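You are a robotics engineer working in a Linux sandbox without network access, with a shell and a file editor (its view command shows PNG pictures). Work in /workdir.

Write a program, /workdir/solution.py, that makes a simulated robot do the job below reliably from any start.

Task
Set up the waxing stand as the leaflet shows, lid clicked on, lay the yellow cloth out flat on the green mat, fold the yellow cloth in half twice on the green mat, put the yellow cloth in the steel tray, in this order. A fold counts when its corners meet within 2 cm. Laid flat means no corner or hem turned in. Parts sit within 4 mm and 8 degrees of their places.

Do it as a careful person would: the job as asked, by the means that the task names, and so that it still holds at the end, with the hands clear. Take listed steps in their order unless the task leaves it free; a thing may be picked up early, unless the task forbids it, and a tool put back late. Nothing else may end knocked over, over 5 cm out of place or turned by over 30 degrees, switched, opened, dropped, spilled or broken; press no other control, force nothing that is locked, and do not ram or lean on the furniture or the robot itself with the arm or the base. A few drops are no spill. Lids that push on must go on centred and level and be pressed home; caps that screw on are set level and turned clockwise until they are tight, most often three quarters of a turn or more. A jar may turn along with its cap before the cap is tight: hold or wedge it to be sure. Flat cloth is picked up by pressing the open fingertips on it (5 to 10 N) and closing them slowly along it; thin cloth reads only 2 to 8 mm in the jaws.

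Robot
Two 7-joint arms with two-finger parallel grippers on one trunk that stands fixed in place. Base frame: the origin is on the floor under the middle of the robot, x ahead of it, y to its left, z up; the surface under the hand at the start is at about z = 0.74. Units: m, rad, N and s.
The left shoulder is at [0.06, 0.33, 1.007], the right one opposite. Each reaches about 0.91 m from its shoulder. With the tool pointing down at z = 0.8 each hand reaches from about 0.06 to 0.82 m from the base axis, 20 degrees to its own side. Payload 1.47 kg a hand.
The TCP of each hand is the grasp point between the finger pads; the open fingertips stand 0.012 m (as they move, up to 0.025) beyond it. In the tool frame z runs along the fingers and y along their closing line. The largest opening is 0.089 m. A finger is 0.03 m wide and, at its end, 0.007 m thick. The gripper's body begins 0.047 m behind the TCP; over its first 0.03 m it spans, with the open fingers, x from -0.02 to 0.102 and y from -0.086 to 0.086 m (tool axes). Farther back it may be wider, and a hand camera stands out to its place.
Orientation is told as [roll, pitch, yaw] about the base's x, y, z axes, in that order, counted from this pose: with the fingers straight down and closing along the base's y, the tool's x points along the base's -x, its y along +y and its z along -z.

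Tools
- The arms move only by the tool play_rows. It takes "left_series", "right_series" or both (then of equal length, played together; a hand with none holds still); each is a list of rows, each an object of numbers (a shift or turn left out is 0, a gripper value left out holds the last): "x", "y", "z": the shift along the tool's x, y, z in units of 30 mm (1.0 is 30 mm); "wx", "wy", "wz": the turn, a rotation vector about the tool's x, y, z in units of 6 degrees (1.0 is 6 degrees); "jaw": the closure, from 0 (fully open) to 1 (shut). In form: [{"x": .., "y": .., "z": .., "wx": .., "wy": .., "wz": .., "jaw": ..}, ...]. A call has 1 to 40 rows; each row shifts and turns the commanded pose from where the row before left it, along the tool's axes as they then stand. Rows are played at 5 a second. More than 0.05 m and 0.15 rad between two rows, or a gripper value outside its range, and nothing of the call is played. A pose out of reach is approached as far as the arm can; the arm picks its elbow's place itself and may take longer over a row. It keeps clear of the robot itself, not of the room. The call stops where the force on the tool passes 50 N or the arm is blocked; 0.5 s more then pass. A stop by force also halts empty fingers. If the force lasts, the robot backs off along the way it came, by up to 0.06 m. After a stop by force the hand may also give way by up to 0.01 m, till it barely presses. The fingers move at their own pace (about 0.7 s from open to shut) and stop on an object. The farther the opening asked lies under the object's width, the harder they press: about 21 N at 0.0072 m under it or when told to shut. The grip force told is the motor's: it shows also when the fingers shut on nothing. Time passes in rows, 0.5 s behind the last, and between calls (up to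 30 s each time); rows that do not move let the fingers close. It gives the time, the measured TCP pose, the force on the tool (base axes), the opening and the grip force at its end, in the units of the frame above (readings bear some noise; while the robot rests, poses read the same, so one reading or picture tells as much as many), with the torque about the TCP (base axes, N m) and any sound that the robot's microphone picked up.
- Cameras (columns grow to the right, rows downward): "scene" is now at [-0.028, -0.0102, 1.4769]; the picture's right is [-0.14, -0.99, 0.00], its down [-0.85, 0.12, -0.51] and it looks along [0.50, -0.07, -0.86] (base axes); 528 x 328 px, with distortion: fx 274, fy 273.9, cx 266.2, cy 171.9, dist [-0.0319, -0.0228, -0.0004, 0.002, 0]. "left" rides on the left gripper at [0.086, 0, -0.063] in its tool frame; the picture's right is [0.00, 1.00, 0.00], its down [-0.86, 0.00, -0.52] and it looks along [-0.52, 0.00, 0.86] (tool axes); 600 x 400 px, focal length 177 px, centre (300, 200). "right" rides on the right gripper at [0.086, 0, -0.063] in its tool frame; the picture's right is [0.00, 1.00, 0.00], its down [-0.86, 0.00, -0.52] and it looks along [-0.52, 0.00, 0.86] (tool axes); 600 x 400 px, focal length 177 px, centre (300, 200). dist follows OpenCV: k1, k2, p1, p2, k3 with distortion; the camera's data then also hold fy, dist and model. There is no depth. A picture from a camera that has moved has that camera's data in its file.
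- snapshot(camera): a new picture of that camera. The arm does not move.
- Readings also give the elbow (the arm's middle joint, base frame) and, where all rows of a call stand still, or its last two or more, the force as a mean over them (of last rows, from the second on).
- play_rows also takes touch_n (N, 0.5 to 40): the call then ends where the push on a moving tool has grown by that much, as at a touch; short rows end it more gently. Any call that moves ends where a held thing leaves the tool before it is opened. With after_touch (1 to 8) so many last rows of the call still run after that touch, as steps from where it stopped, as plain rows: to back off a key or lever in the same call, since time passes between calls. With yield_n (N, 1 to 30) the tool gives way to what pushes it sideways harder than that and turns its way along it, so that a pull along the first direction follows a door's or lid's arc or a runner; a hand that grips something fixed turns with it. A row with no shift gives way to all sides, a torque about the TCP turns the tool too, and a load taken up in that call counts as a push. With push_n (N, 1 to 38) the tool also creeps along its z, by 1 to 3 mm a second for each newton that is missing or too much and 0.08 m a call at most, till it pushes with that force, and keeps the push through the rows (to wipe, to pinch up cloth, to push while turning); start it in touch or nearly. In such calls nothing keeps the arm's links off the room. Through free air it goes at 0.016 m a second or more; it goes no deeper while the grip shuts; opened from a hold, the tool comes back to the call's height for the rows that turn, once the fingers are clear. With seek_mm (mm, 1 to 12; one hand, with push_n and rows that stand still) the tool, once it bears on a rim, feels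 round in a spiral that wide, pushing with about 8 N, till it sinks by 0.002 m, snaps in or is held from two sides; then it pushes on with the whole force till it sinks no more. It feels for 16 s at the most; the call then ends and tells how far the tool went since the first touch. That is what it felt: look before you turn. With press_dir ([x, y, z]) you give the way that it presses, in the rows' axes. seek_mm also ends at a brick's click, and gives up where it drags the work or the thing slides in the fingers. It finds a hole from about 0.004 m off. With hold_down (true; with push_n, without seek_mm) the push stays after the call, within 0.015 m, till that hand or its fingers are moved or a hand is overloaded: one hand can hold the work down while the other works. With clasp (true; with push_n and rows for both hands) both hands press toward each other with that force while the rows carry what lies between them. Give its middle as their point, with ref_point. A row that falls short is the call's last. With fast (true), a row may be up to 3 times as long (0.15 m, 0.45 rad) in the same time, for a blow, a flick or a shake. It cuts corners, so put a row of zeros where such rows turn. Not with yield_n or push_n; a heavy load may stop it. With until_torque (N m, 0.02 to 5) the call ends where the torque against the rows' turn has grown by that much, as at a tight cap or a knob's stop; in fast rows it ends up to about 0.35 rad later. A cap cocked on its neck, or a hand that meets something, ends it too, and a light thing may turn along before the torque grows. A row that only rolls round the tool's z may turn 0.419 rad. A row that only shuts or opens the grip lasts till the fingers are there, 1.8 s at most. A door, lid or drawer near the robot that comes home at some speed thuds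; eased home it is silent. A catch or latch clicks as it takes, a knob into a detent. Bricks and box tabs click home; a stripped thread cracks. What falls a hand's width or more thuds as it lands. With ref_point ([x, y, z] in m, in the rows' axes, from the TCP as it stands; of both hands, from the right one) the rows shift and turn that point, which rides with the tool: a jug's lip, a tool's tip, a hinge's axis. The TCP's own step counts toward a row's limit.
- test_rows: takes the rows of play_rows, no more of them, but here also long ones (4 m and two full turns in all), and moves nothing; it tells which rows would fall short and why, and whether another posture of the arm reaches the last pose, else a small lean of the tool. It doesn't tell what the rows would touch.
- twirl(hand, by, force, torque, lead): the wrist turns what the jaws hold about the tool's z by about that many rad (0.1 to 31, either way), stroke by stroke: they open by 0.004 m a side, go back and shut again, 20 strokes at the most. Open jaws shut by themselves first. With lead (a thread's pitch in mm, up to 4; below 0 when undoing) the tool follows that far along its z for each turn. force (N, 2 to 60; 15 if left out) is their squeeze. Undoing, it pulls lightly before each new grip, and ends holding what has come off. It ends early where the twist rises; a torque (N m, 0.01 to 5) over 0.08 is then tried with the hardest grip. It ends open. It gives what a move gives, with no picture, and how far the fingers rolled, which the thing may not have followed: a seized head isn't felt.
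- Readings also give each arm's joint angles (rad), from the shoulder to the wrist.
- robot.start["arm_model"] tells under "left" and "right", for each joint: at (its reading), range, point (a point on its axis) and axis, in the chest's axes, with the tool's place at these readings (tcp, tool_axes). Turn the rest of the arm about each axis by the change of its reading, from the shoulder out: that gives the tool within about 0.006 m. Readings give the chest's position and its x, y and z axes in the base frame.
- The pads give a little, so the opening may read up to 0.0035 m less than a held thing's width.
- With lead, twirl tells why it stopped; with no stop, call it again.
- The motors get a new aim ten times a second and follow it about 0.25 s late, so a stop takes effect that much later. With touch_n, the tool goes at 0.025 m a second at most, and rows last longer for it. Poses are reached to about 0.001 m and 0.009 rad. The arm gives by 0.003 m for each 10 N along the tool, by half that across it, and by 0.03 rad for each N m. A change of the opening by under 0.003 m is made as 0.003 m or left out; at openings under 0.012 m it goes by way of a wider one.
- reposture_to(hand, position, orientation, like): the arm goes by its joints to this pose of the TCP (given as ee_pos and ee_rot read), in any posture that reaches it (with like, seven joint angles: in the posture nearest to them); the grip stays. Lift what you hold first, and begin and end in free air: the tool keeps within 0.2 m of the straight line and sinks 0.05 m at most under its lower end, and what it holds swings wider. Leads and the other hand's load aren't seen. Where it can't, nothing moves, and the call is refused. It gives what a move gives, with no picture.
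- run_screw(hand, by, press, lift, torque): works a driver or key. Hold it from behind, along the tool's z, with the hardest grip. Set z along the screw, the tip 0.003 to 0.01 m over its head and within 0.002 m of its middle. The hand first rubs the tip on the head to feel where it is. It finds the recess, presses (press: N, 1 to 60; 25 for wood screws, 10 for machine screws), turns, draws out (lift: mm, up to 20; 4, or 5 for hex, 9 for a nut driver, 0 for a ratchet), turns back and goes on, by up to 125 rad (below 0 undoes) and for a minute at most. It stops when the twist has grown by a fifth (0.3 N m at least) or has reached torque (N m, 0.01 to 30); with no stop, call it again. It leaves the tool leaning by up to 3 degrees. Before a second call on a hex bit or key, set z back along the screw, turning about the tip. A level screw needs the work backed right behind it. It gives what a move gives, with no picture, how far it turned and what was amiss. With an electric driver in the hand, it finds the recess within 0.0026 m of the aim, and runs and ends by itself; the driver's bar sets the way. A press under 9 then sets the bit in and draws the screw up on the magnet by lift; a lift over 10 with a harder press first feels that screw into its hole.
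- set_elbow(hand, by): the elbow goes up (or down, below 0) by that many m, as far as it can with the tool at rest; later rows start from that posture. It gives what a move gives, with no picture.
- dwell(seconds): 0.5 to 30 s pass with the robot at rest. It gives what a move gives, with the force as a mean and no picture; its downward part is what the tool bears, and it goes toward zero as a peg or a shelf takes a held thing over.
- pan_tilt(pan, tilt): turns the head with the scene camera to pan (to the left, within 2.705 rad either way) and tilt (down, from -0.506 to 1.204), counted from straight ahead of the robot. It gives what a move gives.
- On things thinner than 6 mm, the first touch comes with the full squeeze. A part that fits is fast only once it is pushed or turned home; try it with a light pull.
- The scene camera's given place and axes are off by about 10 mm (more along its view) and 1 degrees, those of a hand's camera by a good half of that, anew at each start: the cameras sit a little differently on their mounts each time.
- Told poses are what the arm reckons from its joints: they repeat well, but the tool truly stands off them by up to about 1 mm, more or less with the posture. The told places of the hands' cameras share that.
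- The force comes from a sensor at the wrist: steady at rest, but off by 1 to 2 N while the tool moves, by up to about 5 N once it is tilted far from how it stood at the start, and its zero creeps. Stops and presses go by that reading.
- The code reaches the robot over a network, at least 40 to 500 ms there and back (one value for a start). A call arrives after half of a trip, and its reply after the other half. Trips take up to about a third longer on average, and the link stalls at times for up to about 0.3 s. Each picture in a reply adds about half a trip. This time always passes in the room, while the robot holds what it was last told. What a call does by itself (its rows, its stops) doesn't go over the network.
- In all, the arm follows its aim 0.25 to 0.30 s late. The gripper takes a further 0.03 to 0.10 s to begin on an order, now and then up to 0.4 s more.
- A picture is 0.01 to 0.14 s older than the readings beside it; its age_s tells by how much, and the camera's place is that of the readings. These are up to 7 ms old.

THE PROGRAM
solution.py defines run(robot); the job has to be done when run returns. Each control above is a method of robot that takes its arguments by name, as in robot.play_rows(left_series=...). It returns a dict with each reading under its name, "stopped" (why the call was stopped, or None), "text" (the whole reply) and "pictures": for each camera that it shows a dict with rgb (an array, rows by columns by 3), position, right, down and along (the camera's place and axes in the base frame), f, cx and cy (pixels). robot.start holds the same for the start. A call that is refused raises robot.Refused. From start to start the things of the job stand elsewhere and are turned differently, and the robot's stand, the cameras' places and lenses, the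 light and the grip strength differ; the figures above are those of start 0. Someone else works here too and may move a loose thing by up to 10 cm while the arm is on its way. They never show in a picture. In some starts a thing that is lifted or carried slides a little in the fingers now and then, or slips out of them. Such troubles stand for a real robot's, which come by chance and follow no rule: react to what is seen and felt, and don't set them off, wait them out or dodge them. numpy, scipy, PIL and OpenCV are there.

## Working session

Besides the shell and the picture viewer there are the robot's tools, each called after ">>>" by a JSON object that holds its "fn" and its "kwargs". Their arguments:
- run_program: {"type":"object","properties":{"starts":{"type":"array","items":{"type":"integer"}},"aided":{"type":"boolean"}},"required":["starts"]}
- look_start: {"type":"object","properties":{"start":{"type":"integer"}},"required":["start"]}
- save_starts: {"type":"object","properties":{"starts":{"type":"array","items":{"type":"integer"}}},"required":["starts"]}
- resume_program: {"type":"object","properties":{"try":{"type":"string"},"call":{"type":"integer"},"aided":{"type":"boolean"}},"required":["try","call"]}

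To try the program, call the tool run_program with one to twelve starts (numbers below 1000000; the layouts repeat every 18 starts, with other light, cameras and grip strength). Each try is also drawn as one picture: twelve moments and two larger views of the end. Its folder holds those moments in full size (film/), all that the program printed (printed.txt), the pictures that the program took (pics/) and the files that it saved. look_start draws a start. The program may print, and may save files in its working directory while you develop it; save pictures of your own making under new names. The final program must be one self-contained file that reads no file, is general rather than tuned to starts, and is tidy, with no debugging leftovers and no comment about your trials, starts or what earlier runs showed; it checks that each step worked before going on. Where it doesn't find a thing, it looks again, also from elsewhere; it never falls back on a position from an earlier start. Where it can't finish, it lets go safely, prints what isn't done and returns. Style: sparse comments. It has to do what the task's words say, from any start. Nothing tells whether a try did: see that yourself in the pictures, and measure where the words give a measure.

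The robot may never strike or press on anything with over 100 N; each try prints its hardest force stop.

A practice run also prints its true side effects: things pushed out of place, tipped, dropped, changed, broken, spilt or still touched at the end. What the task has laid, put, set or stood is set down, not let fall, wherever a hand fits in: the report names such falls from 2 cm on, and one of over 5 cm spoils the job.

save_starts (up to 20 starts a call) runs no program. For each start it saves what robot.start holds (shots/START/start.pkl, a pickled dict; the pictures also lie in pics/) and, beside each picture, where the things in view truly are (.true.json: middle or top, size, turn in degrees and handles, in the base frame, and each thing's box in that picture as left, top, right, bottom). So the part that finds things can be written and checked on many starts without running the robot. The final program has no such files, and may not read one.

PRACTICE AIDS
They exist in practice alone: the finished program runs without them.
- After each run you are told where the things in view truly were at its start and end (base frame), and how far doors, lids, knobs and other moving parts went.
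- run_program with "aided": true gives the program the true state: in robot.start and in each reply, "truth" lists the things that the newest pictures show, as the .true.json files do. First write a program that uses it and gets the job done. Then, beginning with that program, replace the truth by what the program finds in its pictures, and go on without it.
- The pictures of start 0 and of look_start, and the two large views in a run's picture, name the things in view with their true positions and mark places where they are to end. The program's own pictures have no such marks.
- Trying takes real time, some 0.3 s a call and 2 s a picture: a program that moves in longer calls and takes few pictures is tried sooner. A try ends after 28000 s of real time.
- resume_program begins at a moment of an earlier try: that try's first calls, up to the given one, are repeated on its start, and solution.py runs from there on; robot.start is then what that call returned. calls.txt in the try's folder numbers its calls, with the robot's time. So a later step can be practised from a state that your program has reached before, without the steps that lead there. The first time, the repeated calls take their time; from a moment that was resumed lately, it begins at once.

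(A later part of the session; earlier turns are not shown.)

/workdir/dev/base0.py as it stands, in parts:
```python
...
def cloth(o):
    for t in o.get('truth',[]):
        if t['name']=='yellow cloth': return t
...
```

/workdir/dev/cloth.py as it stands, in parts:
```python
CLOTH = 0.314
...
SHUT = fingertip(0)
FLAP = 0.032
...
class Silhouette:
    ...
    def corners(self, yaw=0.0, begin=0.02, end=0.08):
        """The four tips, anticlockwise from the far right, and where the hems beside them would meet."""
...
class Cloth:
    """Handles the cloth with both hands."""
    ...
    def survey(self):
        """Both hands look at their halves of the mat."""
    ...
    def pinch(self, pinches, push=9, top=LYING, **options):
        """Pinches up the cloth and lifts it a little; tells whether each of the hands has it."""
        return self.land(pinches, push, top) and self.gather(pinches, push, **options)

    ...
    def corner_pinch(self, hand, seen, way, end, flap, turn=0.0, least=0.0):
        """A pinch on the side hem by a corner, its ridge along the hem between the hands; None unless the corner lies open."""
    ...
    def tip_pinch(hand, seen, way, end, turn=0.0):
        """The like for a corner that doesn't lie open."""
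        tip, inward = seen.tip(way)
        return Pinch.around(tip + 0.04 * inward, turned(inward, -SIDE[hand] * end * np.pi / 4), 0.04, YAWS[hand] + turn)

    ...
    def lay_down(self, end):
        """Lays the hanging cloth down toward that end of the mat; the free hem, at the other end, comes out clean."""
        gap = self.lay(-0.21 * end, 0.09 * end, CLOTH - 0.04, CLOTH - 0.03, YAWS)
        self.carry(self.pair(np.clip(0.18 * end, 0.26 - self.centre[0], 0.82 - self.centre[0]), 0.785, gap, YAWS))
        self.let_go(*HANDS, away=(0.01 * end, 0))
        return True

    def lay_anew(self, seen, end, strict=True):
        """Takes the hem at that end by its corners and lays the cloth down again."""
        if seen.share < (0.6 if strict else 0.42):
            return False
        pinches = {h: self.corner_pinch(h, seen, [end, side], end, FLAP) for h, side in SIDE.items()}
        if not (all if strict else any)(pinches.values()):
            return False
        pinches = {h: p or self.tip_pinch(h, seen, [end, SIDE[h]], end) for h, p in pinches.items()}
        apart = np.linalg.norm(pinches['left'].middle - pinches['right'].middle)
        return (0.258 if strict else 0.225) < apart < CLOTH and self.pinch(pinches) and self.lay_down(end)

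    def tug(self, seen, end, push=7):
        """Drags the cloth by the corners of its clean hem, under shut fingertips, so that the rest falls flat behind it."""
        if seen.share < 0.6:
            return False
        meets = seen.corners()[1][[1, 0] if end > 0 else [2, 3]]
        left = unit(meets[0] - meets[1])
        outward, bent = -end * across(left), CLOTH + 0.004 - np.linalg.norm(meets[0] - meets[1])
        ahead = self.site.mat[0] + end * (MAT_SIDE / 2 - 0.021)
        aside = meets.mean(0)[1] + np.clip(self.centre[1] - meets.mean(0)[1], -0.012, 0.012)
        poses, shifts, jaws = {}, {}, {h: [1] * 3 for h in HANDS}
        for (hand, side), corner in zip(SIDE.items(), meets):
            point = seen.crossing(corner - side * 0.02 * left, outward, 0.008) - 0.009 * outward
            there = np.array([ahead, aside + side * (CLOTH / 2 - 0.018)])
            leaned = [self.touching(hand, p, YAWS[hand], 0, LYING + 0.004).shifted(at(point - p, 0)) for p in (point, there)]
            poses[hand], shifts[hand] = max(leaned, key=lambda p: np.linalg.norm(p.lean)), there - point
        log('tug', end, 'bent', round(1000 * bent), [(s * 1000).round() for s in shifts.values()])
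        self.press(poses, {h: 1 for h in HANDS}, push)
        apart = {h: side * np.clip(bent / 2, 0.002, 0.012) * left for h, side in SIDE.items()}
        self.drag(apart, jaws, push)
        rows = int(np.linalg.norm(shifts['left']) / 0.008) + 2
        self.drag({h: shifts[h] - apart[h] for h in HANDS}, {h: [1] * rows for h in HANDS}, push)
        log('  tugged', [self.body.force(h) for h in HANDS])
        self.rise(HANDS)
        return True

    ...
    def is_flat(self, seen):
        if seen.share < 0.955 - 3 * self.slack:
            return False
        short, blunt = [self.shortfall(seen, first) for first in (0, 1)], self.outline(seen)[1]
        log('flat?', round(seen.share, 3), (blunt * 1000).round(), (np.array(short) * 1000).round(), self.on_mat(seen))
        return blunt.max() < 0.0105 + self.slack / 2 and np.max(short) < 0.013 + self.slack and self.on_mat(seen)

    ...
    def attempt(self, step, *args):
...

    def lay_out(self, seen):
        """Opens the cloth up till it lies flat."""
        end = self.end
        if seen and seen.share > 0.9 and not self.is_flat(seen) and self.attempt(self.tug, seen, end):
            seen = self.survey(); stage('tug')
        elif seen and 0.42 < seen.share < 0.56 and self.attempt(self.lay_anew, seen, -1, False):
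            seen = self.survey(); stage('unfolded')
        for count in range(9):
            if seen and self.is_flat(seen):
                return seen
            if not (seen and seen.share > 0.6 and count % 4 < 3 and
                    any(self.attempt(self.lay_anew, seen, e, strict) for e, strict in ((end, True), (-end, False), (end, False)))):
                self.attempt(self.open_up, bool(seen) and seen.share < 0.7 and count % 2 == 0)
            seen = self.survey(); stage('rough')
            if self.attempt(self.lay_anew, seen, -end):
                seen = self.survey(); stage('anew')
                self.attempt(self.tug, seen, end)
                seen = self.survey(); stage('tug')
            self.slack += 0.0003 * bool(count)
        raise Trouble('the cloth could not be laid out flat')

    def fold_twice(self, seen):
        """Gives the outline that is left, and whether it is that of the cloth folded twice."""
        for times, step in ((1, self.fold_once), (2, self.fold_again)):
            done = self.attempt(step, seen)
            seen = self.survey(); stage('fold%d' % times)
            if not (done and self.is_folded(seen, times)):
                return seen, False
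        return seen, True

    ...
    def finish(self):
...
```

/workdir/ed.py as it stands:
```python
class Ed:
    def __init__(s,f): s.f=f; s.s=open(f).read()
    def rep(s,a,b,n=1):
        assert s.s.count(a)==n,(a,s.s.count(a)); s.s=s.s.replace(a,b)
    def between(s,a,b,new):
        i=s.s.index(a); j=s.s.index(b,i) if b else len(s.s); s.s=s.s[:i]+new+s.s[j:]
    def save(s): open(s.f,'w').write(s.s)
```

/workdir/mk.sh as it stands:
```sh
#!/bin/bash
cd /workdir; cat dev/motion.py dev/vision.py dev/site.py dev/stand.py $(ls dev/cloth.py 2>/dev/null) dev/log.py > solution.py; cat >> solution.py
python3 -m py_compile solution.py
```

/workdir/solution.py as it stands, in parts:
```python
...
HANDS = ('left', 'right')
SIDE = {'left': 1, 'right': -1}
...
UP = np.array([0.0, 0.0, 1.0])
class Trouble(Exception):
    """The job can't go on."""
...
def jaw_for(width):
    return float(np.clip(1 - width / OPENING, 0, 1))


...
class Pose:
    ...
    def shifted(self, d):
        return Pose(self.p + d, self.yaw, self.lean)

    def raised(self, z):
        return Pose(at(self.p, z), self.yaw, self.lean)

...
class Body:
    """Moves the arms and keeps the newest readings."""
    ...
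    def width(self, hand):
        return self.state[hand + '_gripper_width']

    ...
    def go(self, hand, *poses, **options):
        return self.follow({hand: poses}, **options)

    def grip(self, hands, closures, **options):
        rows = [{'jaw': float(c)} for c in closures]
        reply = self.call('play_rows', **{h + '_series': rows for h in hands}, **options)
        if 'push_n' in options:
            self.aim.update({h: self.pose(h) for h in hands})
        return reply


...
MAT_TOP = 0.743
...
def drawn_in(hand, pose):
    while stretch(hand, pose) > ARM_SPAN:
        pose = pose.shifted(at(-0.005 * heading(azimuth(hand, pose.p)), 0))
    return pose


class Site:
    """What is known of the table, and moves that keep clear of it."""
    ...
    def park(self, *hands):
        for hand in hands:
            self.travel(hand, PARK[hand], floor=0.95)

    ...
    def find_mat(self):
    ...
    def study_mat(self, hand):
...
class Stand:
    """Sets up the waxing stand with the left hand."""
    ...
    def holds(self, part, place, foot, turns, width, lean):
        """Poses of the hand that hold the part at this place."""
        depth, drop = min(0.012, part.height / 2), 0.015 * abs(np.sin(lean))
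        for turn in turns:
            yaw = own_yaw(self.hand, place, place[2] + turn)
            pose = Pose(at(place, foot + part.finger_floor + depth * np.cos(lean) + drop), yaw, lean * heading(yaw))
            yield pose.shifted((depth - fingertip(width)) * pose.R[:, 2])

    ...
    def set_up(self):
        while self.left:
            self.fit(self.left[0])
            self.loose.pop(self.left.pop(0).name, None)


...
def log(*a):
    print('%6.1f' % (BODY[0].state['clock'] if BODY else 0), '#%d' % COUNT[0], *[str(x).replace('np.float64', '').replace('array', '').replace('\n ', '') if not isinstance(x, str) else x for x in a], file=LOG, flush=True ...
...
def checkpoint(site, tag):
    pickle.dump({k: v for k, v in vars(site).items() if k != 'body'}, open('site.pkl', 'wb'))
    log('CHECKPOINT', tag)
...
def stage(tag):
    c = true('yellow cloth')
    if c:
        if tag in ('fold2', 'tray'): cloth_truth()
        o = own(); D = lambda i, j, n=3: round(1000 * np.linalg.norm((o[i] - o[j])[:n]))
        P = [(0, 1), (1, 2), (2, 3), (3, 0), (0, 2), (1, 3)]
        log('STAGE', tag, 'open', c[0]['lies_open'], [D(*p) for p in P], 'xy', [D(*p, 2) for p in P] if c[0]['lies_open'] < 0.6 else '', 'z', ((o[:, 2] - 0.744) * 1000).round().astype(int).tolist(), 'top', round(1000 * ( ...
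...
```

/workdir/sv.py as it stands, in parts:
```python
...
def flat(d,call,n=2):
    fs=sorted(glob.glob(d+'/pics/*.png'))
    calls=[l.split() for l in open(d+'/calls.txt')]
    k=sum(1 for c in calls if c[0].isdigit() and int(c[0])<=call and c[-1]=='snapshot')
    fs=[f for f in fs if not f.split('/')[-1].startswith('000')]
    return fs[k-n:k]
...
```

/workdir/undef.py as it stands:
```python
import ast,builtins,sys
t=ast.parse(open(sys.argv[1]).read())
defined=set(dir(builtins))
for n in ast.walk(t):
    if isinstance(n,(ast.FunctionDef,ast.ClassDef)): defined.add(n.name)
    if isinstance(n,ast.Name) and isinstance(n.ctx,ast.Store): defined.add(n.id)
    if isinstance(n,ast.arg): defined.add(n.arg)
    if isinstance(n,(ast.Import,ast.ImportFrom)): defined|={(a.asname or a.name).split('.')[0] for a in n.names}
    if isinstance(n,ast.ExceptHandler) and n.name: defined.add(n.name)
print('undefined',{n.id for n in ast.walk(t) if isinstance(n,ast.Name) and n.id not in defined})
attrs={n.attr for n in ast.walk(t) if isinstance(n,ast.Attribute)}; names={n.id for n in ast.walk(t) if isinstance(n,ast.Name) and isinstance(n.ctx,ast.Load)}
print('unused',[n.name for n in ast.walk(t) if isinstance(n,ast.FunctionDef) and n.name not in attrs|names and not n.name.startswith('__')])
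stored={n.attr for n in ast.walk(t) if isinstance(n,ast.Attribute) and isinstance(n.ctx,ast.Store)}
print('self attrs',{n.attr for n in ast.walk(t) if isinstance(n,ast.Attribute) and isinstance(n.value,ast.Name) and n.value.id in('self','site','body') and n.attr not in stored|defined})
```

```bash
cd /workdir; cat > /tmp/e3.py <<'E'
from ed import Ed
e=Ed('dev/cloth.py')
e.between('    def lay_anew(self','    def tug(self','''    def hem_pinches(self, seen, end, strict):
        """Pinches by the corners of the hem at that end: both corners must lie open, or, if not strict, one."""
        pinches = {h: self.corner_pinch(h, seen, [end, side], end, FLAP) for h, side in SIDE.items()}
        if not (all if strict else any)(pinches.values()):
            return None
        pinches = {h: p or self.tip_pinch(h, seen, [end, SIDE[h]], end) for h, p in pinches.items()}
        apart = np.linalg.norm(pinches['left'].middle - pinches['right'].middle)
        return pinches if (0.258 if strict else 0.225) < apart < CLOTH + 0.004 else None

    def lay_anew(self, pinches, end):
        return self.pinch(pinches) and self.lay_down(end)

''')
e.between('    def lay_out(self','    def fold_twice(self','''    def next_hem(self, seen, held):
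        """The pinches and the end for laying the cloth down anew; best is the hem that wasn't held last."""
        if not seen:
            return None
        if seen.share > 0.6:
            first = -held if held else self.end
            choices = [(first, True), (-first, True), (first, False), (-first, False)]
        else:
            choices = [(-1, False)] * (held is None and 0.42 < seen.share < 0.56)
        for end, strict in choices:
            pinches = self.hem_pinches(seen, end, strict)
            if pinches:
                return pinches, end
        return None

    def lay_out(self, seen):
        """Opens the cloth up and lays it down by one hem and the other till it lies flat."""
        held, passes, openings = None, 0, 0
        ready = bool(seen) and seen.share > 0.9 and not self.is_flat(seen)
        for _ in range(18):
            if ready:
                self.attempt(self.tug, seen, self.end)
                seen = self.survey(); stage('tug')
            if seen and self.is_flat(seen):
                return seen
            self.slack += 0.0003 * ready
            hem = self.next_hem(seen, held) if passes < 6 else None
            if hem:
                laid, held, passes = self.attempt(self.lay_anew, *hem), hem[1], passes + 1
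            else:
                laid = self.attempt(self.open_up, bool(seen) and openings % 2 == 0)
                held, passes, openings = self.end, 0, openings + 1
            seen = self.survey(); stage('anew' if hem else 'rough')
            ready = laid and held != self.end and seen.share > 0.82
        raise Trouble('the cloth could not be laid out flat')

''')
e.rep('''        if seen.share < 0.6:
            return False
        meets = seen.corners()[1][[1, 0]''','''        meets = seen.corners()[1][[1, 0]''')
e.save()
E
python3 /tmp/e3.py; cat > dev/main.py <<'E'


def let_go_safely(site):
    """Sets down what a hand still holds."""
    body = site.body
    for hand in HANDS:
        if body.width(hand) > 0.001 and body.state[hand + '_finger_force'] > 5:
            body.go(hand, body.aim[hand].raised(MAT_TOP + SHUT + 0.01), step=0.01, touch_n=4)
            body.grip([hand], [jaw_for(body.width(hand) + 0.02)] * 3)
            body.go(hand, drawn_in(hand, body.aim[hand].shifted(0.08 * UP)), step=0.02)


def run(robot):
    site = Site(Body(robot))
    undone = ['setting up the waxing stand', 'laying the cloth out flat, folding it twice and putting it in the tray']
    try:
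        site.find_mat()
        stand = Stand(site)
        stand.survey(site.study_mat('left'))
        stand.set_up()
        undone.pop(0)
        site.park('left')
        site.study_mat('right'); checkpoint(site, 'assembled'); log('STAGE assembled', round(site.body.state['clock']))
        Cloth(site).finish(); log('STAGE DONE', round(site.body.state['clock']))
        print('The stand is set up, and the cloth lies folded in the tray.')
    except Trouble as trouble:
        log('STAGE GAVE UP', trouble)
        print(f'Stopped because {trouble}. Not done: {"; ".join(undone)}.')
    try:
        let_go_safely(site)
        site.park(*HANDS)
    except Trouble as trouble:
        print(f'The arms are not parked: {trouble}.')
E
(cat dev/main.py; echo "LIMIT[0]=1000; run=guarded(run)") | ./mk.sh; python3 undef.py solution.py; grep -n "finger_force" runs/120_start129/log.txt | head -2
```

```text
undefined set()
unused ['variant', 'verbose', 'calibrated', 'on_level']
self attrs set()
```

```bash
cd /workdir && wc -l solution.py dev/*.py && python3 undef.py solution.py
```

```text
  1977 solution.py
    77 dev/base0.py
    21 dev/cal29.py
     6 dev/cam.py
   792 dev/cloth.py
   452 dev/cloth_v1.py
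   736 dev/cloth_v10.py
   785 dev/cloth_v11.py
   791 dev/cloth_v12.py
   808 dev/cloth_v13.py
   765 dev/cloth_v14.py
   785 dev/cloth_v15.py
   883 dev/cloth_v16.py
   775 dev/cloth_v17.py
   521 dev/cloth_v2.py
   548 dev/cloth_v3.py
   553 dev/cloth_v4.py
   637 dev/cloth_v5.py
   656 dev/cloth_v6.py
   686 dev/cloth_v7.py
   731 dev/cloth_v8.py
   709 dev/cloth_v9.py
   121 dev/dbg.py
    13 dev/lay.py
   109 dev/log.py
    33 dev/main.py
   234 dev/motion.py
    16 dev/off.py
    10 dev/run_all.py
     6 dev/run_cloth.py
    24 dev/run_exp.py
    10 dev/run_flat.py
    74 dev/run_pass.py
    23 dev/run_spread.py
     7 dev/run_stand.py
    11 dev/run_t.py
    20 dev/run_tail.py
     6 dev/run_var.py
     6 dev/run_x.py
   205 dev/site.py
   192 dev/site_v1.py
   371 dev/stand.py
   314 dev/stand_v1.py
    17 dev/sum.py
    38 dev/t_cal.py
    21 dev/t_over.py
    22 dev/t_parts.py
    17 dev/t_tray.py
   232 dev/vision.py
 16846 total
undefined set()
unused ['variant', 'verbose', 'calibrated', 'on_level']
self attrs set()
```

```bash
cd /workdir && cat dev/motion.py dev/main.py dev/log.py; cat st.sh
```

```text
import copy

import numpy as np
import cv2
from scipy import ndimage
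from scipy.optimize import least_squares
from scipy.spatial.transform import Rotation

HANDS = ('left', 'right')
SIDE = {'left': 1, 'right': -1}
SHOULDER = {h: np.array([0.06, 0.33 * s, 1.007]) for h, s in SIDE.items()}
FINGERS_DOWN = np.diag([-1.0, 1.0, -1.0])
OPENING = 0.089
ARM_SPAN = 0.63
UP = np.array([0.0, 0.0, 1.0])


class Trouble(Exception):
    """The job can't go on."""


class Mishap(Trouble):
    """A step went wrong, but may be tried again."""


def rotvec(v):
    return Rotation.from_rotvec(v).as_matrix()


def heading(a):
    return np.array([np.cos(a), np.sin(a)])


def bearing(v):
    return float(np.arctan2(v[1], v[0]))


def wrap(a, period=2 * np.pi):
    return (a + period / 2) % period - period / 2


def unit(v):
    return np.asarray(v, float) / max(np.linalg.norm(v), 1e-9)


def at(xy, z):
    return np.array([xy[0], xy[1], z], float)


def jaw_for(width):
    return float(np.clip(1 - width / OPENING, 0, 1))


def fingertip(width):
    """How far the fingertips stand beyond the TCP."""
    return 0.012 + 0.013 * np.sqrt(max(0.0, 1 - (width / OPENING) ** 2))


def hand_boxes(width):
    """The gripper as boxes in the tool frame, each by two opposite corners; the first six are in its camera's view."""
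    pad, tip = width / 2, fingertip(width)
    half = np.array([[(-0.015, pad, tip - 0.04), (0.015, pad + 0.008, tip)],
                     [(-0.016, pad, tip - 0.065), (0.016, pad + 0.021, tip - 0.038)],
                     [(-0.02, pad * 0.8, -0.06), (0.02, 0.052 + 0.4 * width, tip - 0.056)]])
    rest = [[(-0.04, -0.056, -0.3), (0.04, 0.056, -0.045)], [(0.03, -0.025, -0.1), (0.115, 0.025, -0.052)],
            [(-0.06, -0.03, -0.12), (0, 0.03, -0.075)]]
    return np.sort(np.concatenate([half, half * [1, -1, 1], rest]), axis=1)


def box_corners(box):
    return np.array(np.meshgrid(*box.T)).reshape(3, -1).T


def hand_points(pose, width):
    """Points along the edges of the gripper's boxes."""
    points = []
    for box in hand_boxes(width):
        corners = box_corners(box)
        for i, j in zip(*np.nonzero(np.triu((corners[:, None] != corners).sum(-1) == 1))):
            points += list(np.linspace(corners[i], corners[j], 2 + int(np.linalg.norm(corners[i] - corners[j]) / 0.03)))
    return np.unique(points, axis=0) @ pose.R.T + pose.p


def clearance(pose, width, points):
    """The least distance of the gripper from a cloud of points."""
    local = ((points - pose.p) @ pose.R)[:, None]
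    boxes = hand_boxes(width)
    outside = np.maximum(boxes[:, 0] - local, local - boxes[:, 1])
    return float(np.min(np.linalg.norm(np.maximum(outside, 0), axis=-1) + np.minimum(outside.max(-1), 0)))


class Pose:
    """Place of the TCP, yaw (not wrapped) and lean: the way the fingers point off the plumb line, in rad."""

    def __init__(self, p, yaw, lean=(0.0, 0.0)):
        self.p, self.yaw, self.lean = np.array(p, float), float(yaw), np.array(lean, float)

    @property
    def R(self):
        return rotvec([self.lean[1], -self.lean[0], 0]) @ rotvec([0, 0, self.yaw]) @ FINGERS_DOWN

    @staticmethod
    def of(p, R, near):
        z = R[:, 2]
        lean = unit(z[:2]) * np.arccos(np.clip(-z[2], -1, 1))
        flat = rotvec([-lean[1], lean[0], 0]) @ R @ FINGERS_DOWN
        return Pose(p, near + wrap(bearing(flat[:2, 0]) - near), lean)

    def shifted(self, d):
        return Pose(self.p + d, self.yaw, self.lean)

    def raised(self, z):
        return Pose(at(self.p, z), self.yaw, self.lean)

    def toward(self, other, t):
        return Pose(self.p + t * (other.p - self.p), self.yaw + t * (other.yaw - self.yaw),
                    self.lean + t * (other.lean - self.lean))


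def azimuth(hand, p):
    return bearing(np.asarray(p)[:2] - SHOULDER[hand][:2])


def stretch(hand, pose):
    """Distance from shoulder to wrist that the pose takes."""
    z = pose.R[:, 2]
    a = pose.p - 0.247 * z - SHOULDER[hand]
    along = a @ z
    return float(np.hypot(along, np.linalg.norm(a - along * z) - 0.076))


def wrist_room(hand, p, yaw):
    """How far the last joint stays from its ends, in rad."""
    return np.pi - 0.09 - abs(SIDE[hand] * (yaw - azimuth(hand, p)) - np.pi)


def reaching(hand, p, yaw, way=None, most=0.9):
    """The pose at p that leans no more than the reach needs."""
    way = heading(azimuth(hand, p)) if way is None else way
    for lean in np.arange(0, most + 0.01, 0.02):
        pose = Pose(p, yaw, lean * way)
        if stretch(hand, pose) <= ARM_SPAN:
            break
    return pose


class Body:
    """Moves the arms and keeps the newest readings."""

    def __init__(self, robot):
        self.robot = robot
        self.state = dict(robot.start)
        self.aim = {h: self.pose(h) for h in HANDS}
        self.snaps = 0

    def call(self, name, **args):
        try:
            reply = getattr(self.robot, name)(**args)
        except self.robot.Refused as refusal:
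            raise Mishap(f'{name} was refused: {refusal}') from refusal
        self.state.update({k: v for k, v in reply.items() if k != 'pictures'})
        self.snaps += any(line.startswith('heard') and ('snap' in line or 'click' in line)
                          for line in reply['text'].splitlines())
        return reply

    def pose(self, hand):
        p = np.array(self.state[hand + '_ee_pos'])
        R = Rotation.from_euler('xyz', self.state[hand + '_ee_rot']).as_matrix() @ FINGERS_DOWN
        near = azimuth(hand, p) + SIDE[hand] * (self.state[hand + '_joint angles'][6] + np.pi)
        return Pose.of(p, R, near)

    def width(self, hand):
        return self.state[hand + '_gripper_width']

    def force(self, hand):
        return np.array(self.state[hand + '_force'])

    def load(self, hand):
        return np.array([self.state[hand + '_force'], self.state[hand + '_torque']])

    @staticmethod
    def rows_through(poses):
        rows = []
        for a, b in zip(poses, poses[1:]):
            shift = a.R.T @ (b.p - a.p) / 0.03
            turn = Rotation.from_matrix(a.R.T @ b.R).as_rotvec() / np.radians(6)
            rows.append(dict(zip(('x', 'y', 'z', 'wx', 'wy', 'wz'), map(float, (*shift, *turn)))))
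        return rows

    def steps(self, routes, step):
        tracks = {h: [self.aim[h]] for h in routes}
        for leg in zip(*routes.values()):
            legs = {h: (tracks[h][-1], b) for h, b in zip(routes, leg)}
            n = max(max(np.linalg.norm(b.p - a.p) / step,
                        np.hypot(b.yaw - a.yaw, np.linalg.norm(b.lean - a.lean)) / 0.135)
                    for a, b in legs.values())
            n = max(1, int(np.ceil(n - 1e-6)))
            for h, (a, b) in legs.items():
                tracks[h] += [a.toward(b, (i + 1) / n) for i in range(n)]
        return tracks

    def follow(self, routes, step=0.045, jaw=None, rest=0, **options):
        """Takes the hands through their lists of poses; tells whether they got to the end."""
        tracks = self.steps(routes, step)
        for track in tracks.values():
            track += [track[-1]] * rest
        count = len(next(iter(tracks.values()))) - 1
        for i in range(0, count, 40):
            series = {}
            for h, track in tracks.items():
                rows = series[h + '_series'] = self.rows_through(track[i:i + 41])
                closure = jaw.get(h) if isinstance(jaw, dict) else jaw
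                if closure is not None:
                    rows[0]['jaw'] = float(closure)
            reply = self.call('play_rows', **series, **options)
            arrived = not reply['stopped']
            for h, track in tracks.items():
                goal, now = track[min(i + 40, count)], self.pose(h)
                near = np.linalg.norm(now.p - goal.p) < 0.004 and np.linalg.norm(now.R - goal.R) < 0.06
                self.aim[h] = goal if near and not reply['stopped'] else now
                arrived = arrived and near
            if not arrived:
                return False
        return True

    def go(self, hand, *poses, **options):
        return self.follow({hand: poses}, **options)

    def grip(self, hands, closures, **options):
        rows = [{'jaw': float(c)} for c in closures]
        reply = self.call('play_rows', **{h + '_series': rows for h in hands}, **options)
        if 'push_n' in options:
            self.aim.update({h: self.pose(h) for h in hands})
        return reply


def let_go_safely(site):
    """Sets down what a hand still holds."""
    body = site.body
    for hand in HANDS:
        if body.width(hand) > 0.001 and body.state[hand + '_finger_force'] > 5:
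            body.go(hand, body.aim[hand].raised(MAT_TOP + SHUT + 0.01), step=0.01, touch_n=4)
            body.grip([hand], [jaw_for(body.width(hand) + 0.02)] * 3)
            body.go(hand, drawn_in(hand, body.aim[hand].shifted(0.08 * UP)), step=0.02)


def run(robot):
    site = Site(Body(robot))
    undone = ['setting up the waxing stand', 'laying the cloth out flat, folding it twice and putting it in the tray']
    try:
        site.find_mat()
        stand = Stand(site)
        stand.survey(site.study_mat('left'))
        stand.set_up()
        undone.pop(0)
        site.park('left')
        site.study_mat('right'); checkpoint(site, 'assembled'); log('STAGE assembled', round(site.body.state['clock']))
        Cloth(site).finish(); log('STAGE DONE', round(site.body.state['clock']))
        print('The stand is set up, and the cloth lies folded in the tray.')
    except Trouble as trouble:
        log('STAGE GAVE UP', trouble)
        print(f'Stopped because {trouble}. Not done: {"; ".join(undone)}.')
    try:
        let_go_safely(site)
        site.park(*HANDS)
    except Trouble as trouble:
        print(f'The arms are not parked: {trouble}.')


LOG = open('log.txt', 'w')
np.set_printoptions(precision=4, suppress=True, linewidth=200)
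BODY = []
def log(*a):
    print('%6.1f' % (BODY[0].state['clock'] if BODY else 0), '#%d' % COUNT[0], *[str(x).replace('np.float64', '').replace('array', '').replace('\n ', '') if not isinstance(x, str) else x for x in a], file=LOG, flush=True)
COUNT = [0]
ELB = {}
def elbow_off(b, h):
    return float(SIDE[h] * (np.array(b.state[h + '_elbow'])[:2] - SHOULDER[h][:2]) @ heading(azimuth(h, b.state[h + '_ee_pos']) + np.pi / 2))
_init, _call = Body.__init__, Body.call
def init(s, robot):
    _init(s, robot); BODY.append(s)
def call(s, name, **k):
    COUNT[0] += 1
    before = {h: (np.round(s.state[h + '_joint angles'], 2), s.pose(h).p) for h in HANDS}
    o = _call(s, name, **k)
    for h in HANDS:
        e = elbow_off(s, h)
        if abs(e) > 0.09 and abs(e - ELB.get(h, 0)) > 0.03: log('   elbow', h, round(e, 2), name)
        if abs(e - ELB.get(h, 0)) > 0.03: ELB[h] = e
    extra = [l for l in o['text'].split('\n') if l and not any(l.startswith(w) for w in ('clock', 'left_', 'right_', 'chest', 'head', 'left joints', 'right joints', 'pictures', 'taken'))]
    extra = [e for e in extra if 'changed by as much' not in e and 'stops so far' not in e and not (name == 'set_elbow' and 'out of reach' in e)]
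    if extra: log('   >>', name, [e[:200] for e in extra])
    if any('passed its limit' in e for e in extra):
        for h in HANDS: log('      was', h, before[h], 'now', np.round(s.state[h + '_joint angles'], 2), s.pose(h).p, s.pose(h).lean, s.force(h))
    return o
Body.__init__, Body.call = init, call
def true(name):
    return [t for t in BODY[0].state.get('truth', []) if name in t['name']]
def truth(stand, part, tag):
    b = BODY[0]
    if 'truth' not in b.state: return
    if tag != 'set': b.call('snapshot', camera='left')
    key = {'pot': 'wax pot', 'billet': 'sample billet'}.get(part.name, part.name.split()[-1])
    T = true(key)
    if T:
        p = b.pose('left').p
        t = min(T, key=lambda t: np.linalg.norm(t['centre'] - p))
        s = stand.seat(part.seat)
        log('   TRUE', tag, part.name, 'rel tcp', ((t['centre'] - p) * 1000).round(1), 'rel seat', ((t['centre'][:2] - s[:2]) * 1000).round(1), 'z', t['foot_top_z'], 'tilt', t['tilt'], 'yaw', round(np.degrees(wrap(np.radians(t['yaw']) - s[2], np.pi))))
import pickle
def own():
    c = true('yellow cloth')
    return np.array(c[0]['own_corners']) if c else None
def cloth_truth(tag=''):
    c = true('yellow cloth')
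    if c:
        o = own()
        log('   TRUE', tag, c[0]['own_corners'], 'open', c[0]['lies_open'], 'top', c[0]['top_z'], 'd01 12 23 30 02 13', [round(1000 * np.linalg.norm(o[i] - o[j])) for i, j in ((0, 1), (1, 2), (2, 3), (3, 0), (0, 2), (1, 3))])
SHOWN = [0]
def show(seen, *points):
    im = np.repeat(seen.mask[..., None].astype(np.uint8) * 120, 3, 2)
    def px(p): return tuple(int(v) for v in np.rint((np.asarray(p)[:2] - seen.plan.xy[0, 0]) / seen.plan.cell)[::-1])
    for p in points: cv2.circle(im, px(p), 4, (0, 255, 0), 1)
    if own() is not None:
        for p in own(): cv2.circle(im, px(p), 3, (0, 0, 255), -1)
    SHOWN[0] += 1
    cv2.imwrite('sil_%02d.png' % SHOWN[0], im[::-1, ::-1])
def checkpoint(site, tag):
    pickle.dump({k: v for k, v in vars(site).items() if k != 'body'}, open('site.pkl', 'wb'))
    log('CHECKPOINT', tag)
def resume(robot, run):
    b = Body(robot); site = Site(b)
    vars(site).update(pickle.load(open(f'/workdir/runs/{run}/site.pkl', 'rb')))
    return b, site, Cloth(site)
def refresh(cam='scene'):
    BODY[0].call('snapshot', camera=cam)
def guarded(f):
    def run(robot):
        try: f(robot)
        except Exception:
            import traceback; log('CRASH', traceback.format_exc()[-700:])
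    return run
def variant():
    n = int(open('/workdir/dev/variant').read()); open('/workdir/dev/variant', 'w').write(str(n + 1)); log('VARIANT', n); return n
def stage(tag):
    c = true('yellow cloth')
    if c:
        if tag in ('fold2', 'tray'): cloth_truth()
        o = own(); D = lambda i, j, n=3: round(1000 * np.linalg.norm((o[i] - o[j])[:n]))
        P = [(0, 1), (1, 2), (2, 3), (3, 0), (0, 2), (1, 3)]
        log('STAGE', tag, 'open', c[0]['lies_open'], [D(*p) for p in P], 'xy', [D(*p, 2) for p in P] if c[0]['lies_open'] < 0.6 else '', 'z', ((o[:, 2] - 0.744) * 1000).round().astype(int).tolist(), 'top', round(1000 * (c[0]['top_z'] - 0.744)))
def verbose(*hands):
    inner = Body.call
    def call(s, name, **k):
        o = inner(s, name, **k)
        if name != 'snapshot':
            for h in hands:
                p = s.pose(h); log('    ', name[:4], 'push' if 'push_n' in k else '', h[0], p.p, round(p.yaw, 2), p.lean.round(2), 'q', np.round(s.state[h + '_joint angles'], 2), 'F', s.force(h), 'st', round(stretch(h, p), 3))
        return o
    Body.call = call
START = [0]
def calibrated(robot):
    import glob, json, os
    START[0] = int(os.getcwd().split('start')[1])
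    for d in sorted(glob.glob('/workdir/runs/09[05-9]_start*') + glob.glob('/workdir/runs/1[0-9][0-9]_start*')):
        f = d + '/pics/000_left.json'
        if os.path.exists(f) and os.path.exists(d + '/site.pkl') and np.allclose(json.load(open(f))['position'], robot.start['pictures']['left']['position'], atol=2e-4):
            b, site, c = resume(robot, d.split('/')[-1]); checkpoint(site, 'cached ' + d[-12:])
            b.follow({h: [b.aim[h].raised(max(1.03, b.aim[h].p[2]))] for h in HANDS}, jaw=1); site.park(*HANDS)
            return b, site, c
    b = Body(robot); site = Site(b)
    site.find_mat()
    views = site.study_mat('left'); site.note_leaflet(views); site.park('left')
    site.study_mat('right'); site.park('right'); checkpoint(site, 'calibrated')
    return b, site, Cloth(site)
LIMIT = [1e9]
for d in $(ls -d runs/$1_start* | sort -t t -k4 -n); do [ -n "$2" ] && ! echo " $2 " | grep -q " ${d##*start} " && continue; python3 - $d "${3:-zzzz}" <<'PY'
import re,sys
out=[];reach=0
for l in open(sys.argv[1]+'/log.txt'):
    w=l.split()
    if len(w)<3 or re.search(sys.argv[2],l): continue
    if 'out of reach' in l: reach+=1; continue
    t=None
    if w[2]=='STAGE':
        k=w[3]
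        m=re.search(r'open ([\d.]+) (\[.*?\]).*top (-?\d+)',l)
        if k in('drawn','opened','rocked','down'): continue
        if m:
            o,D,top=m.group(1),eval(m.group(2)),m.group(3)
            if k=='iron': t='i%s/%s'%(o[1:] if o[0]=='0' else o,top)
            elif k=='fold1': t='\n  %s F1 %s %s'%(w[1],o,sorted(D)[:2])
            elif k in('fold2','tray'): t='%s %s max%d'%(k.upper(),o,max(D))
            else: t=('\n  %s '%w[1] if k=='rough' else '')+'%s %s/%s'%(k,o,top)
        else: t=' '.join(w[3:]).replace('. ',' ').replace('.]',']')
    elif w[2]=='flat?': t=re.sub(r'\s+',' ',' '.join(w[2:]).replace('. ',' ').replace('.]',']'))
    elif w[2]=='CRASH': t='CRASH'
    elif 'Error' in l or 'Trouble:' in l: t=l.strip()[-90:]
    elif 'force' in l and '>>' in l: t='FORCE'
    if t:
        if reach: out.append('<reach x%d>'%reach); reach=0
        out.append(t)
print('==',sys.argv[1][5:],' '.join(out))
PY
done
```

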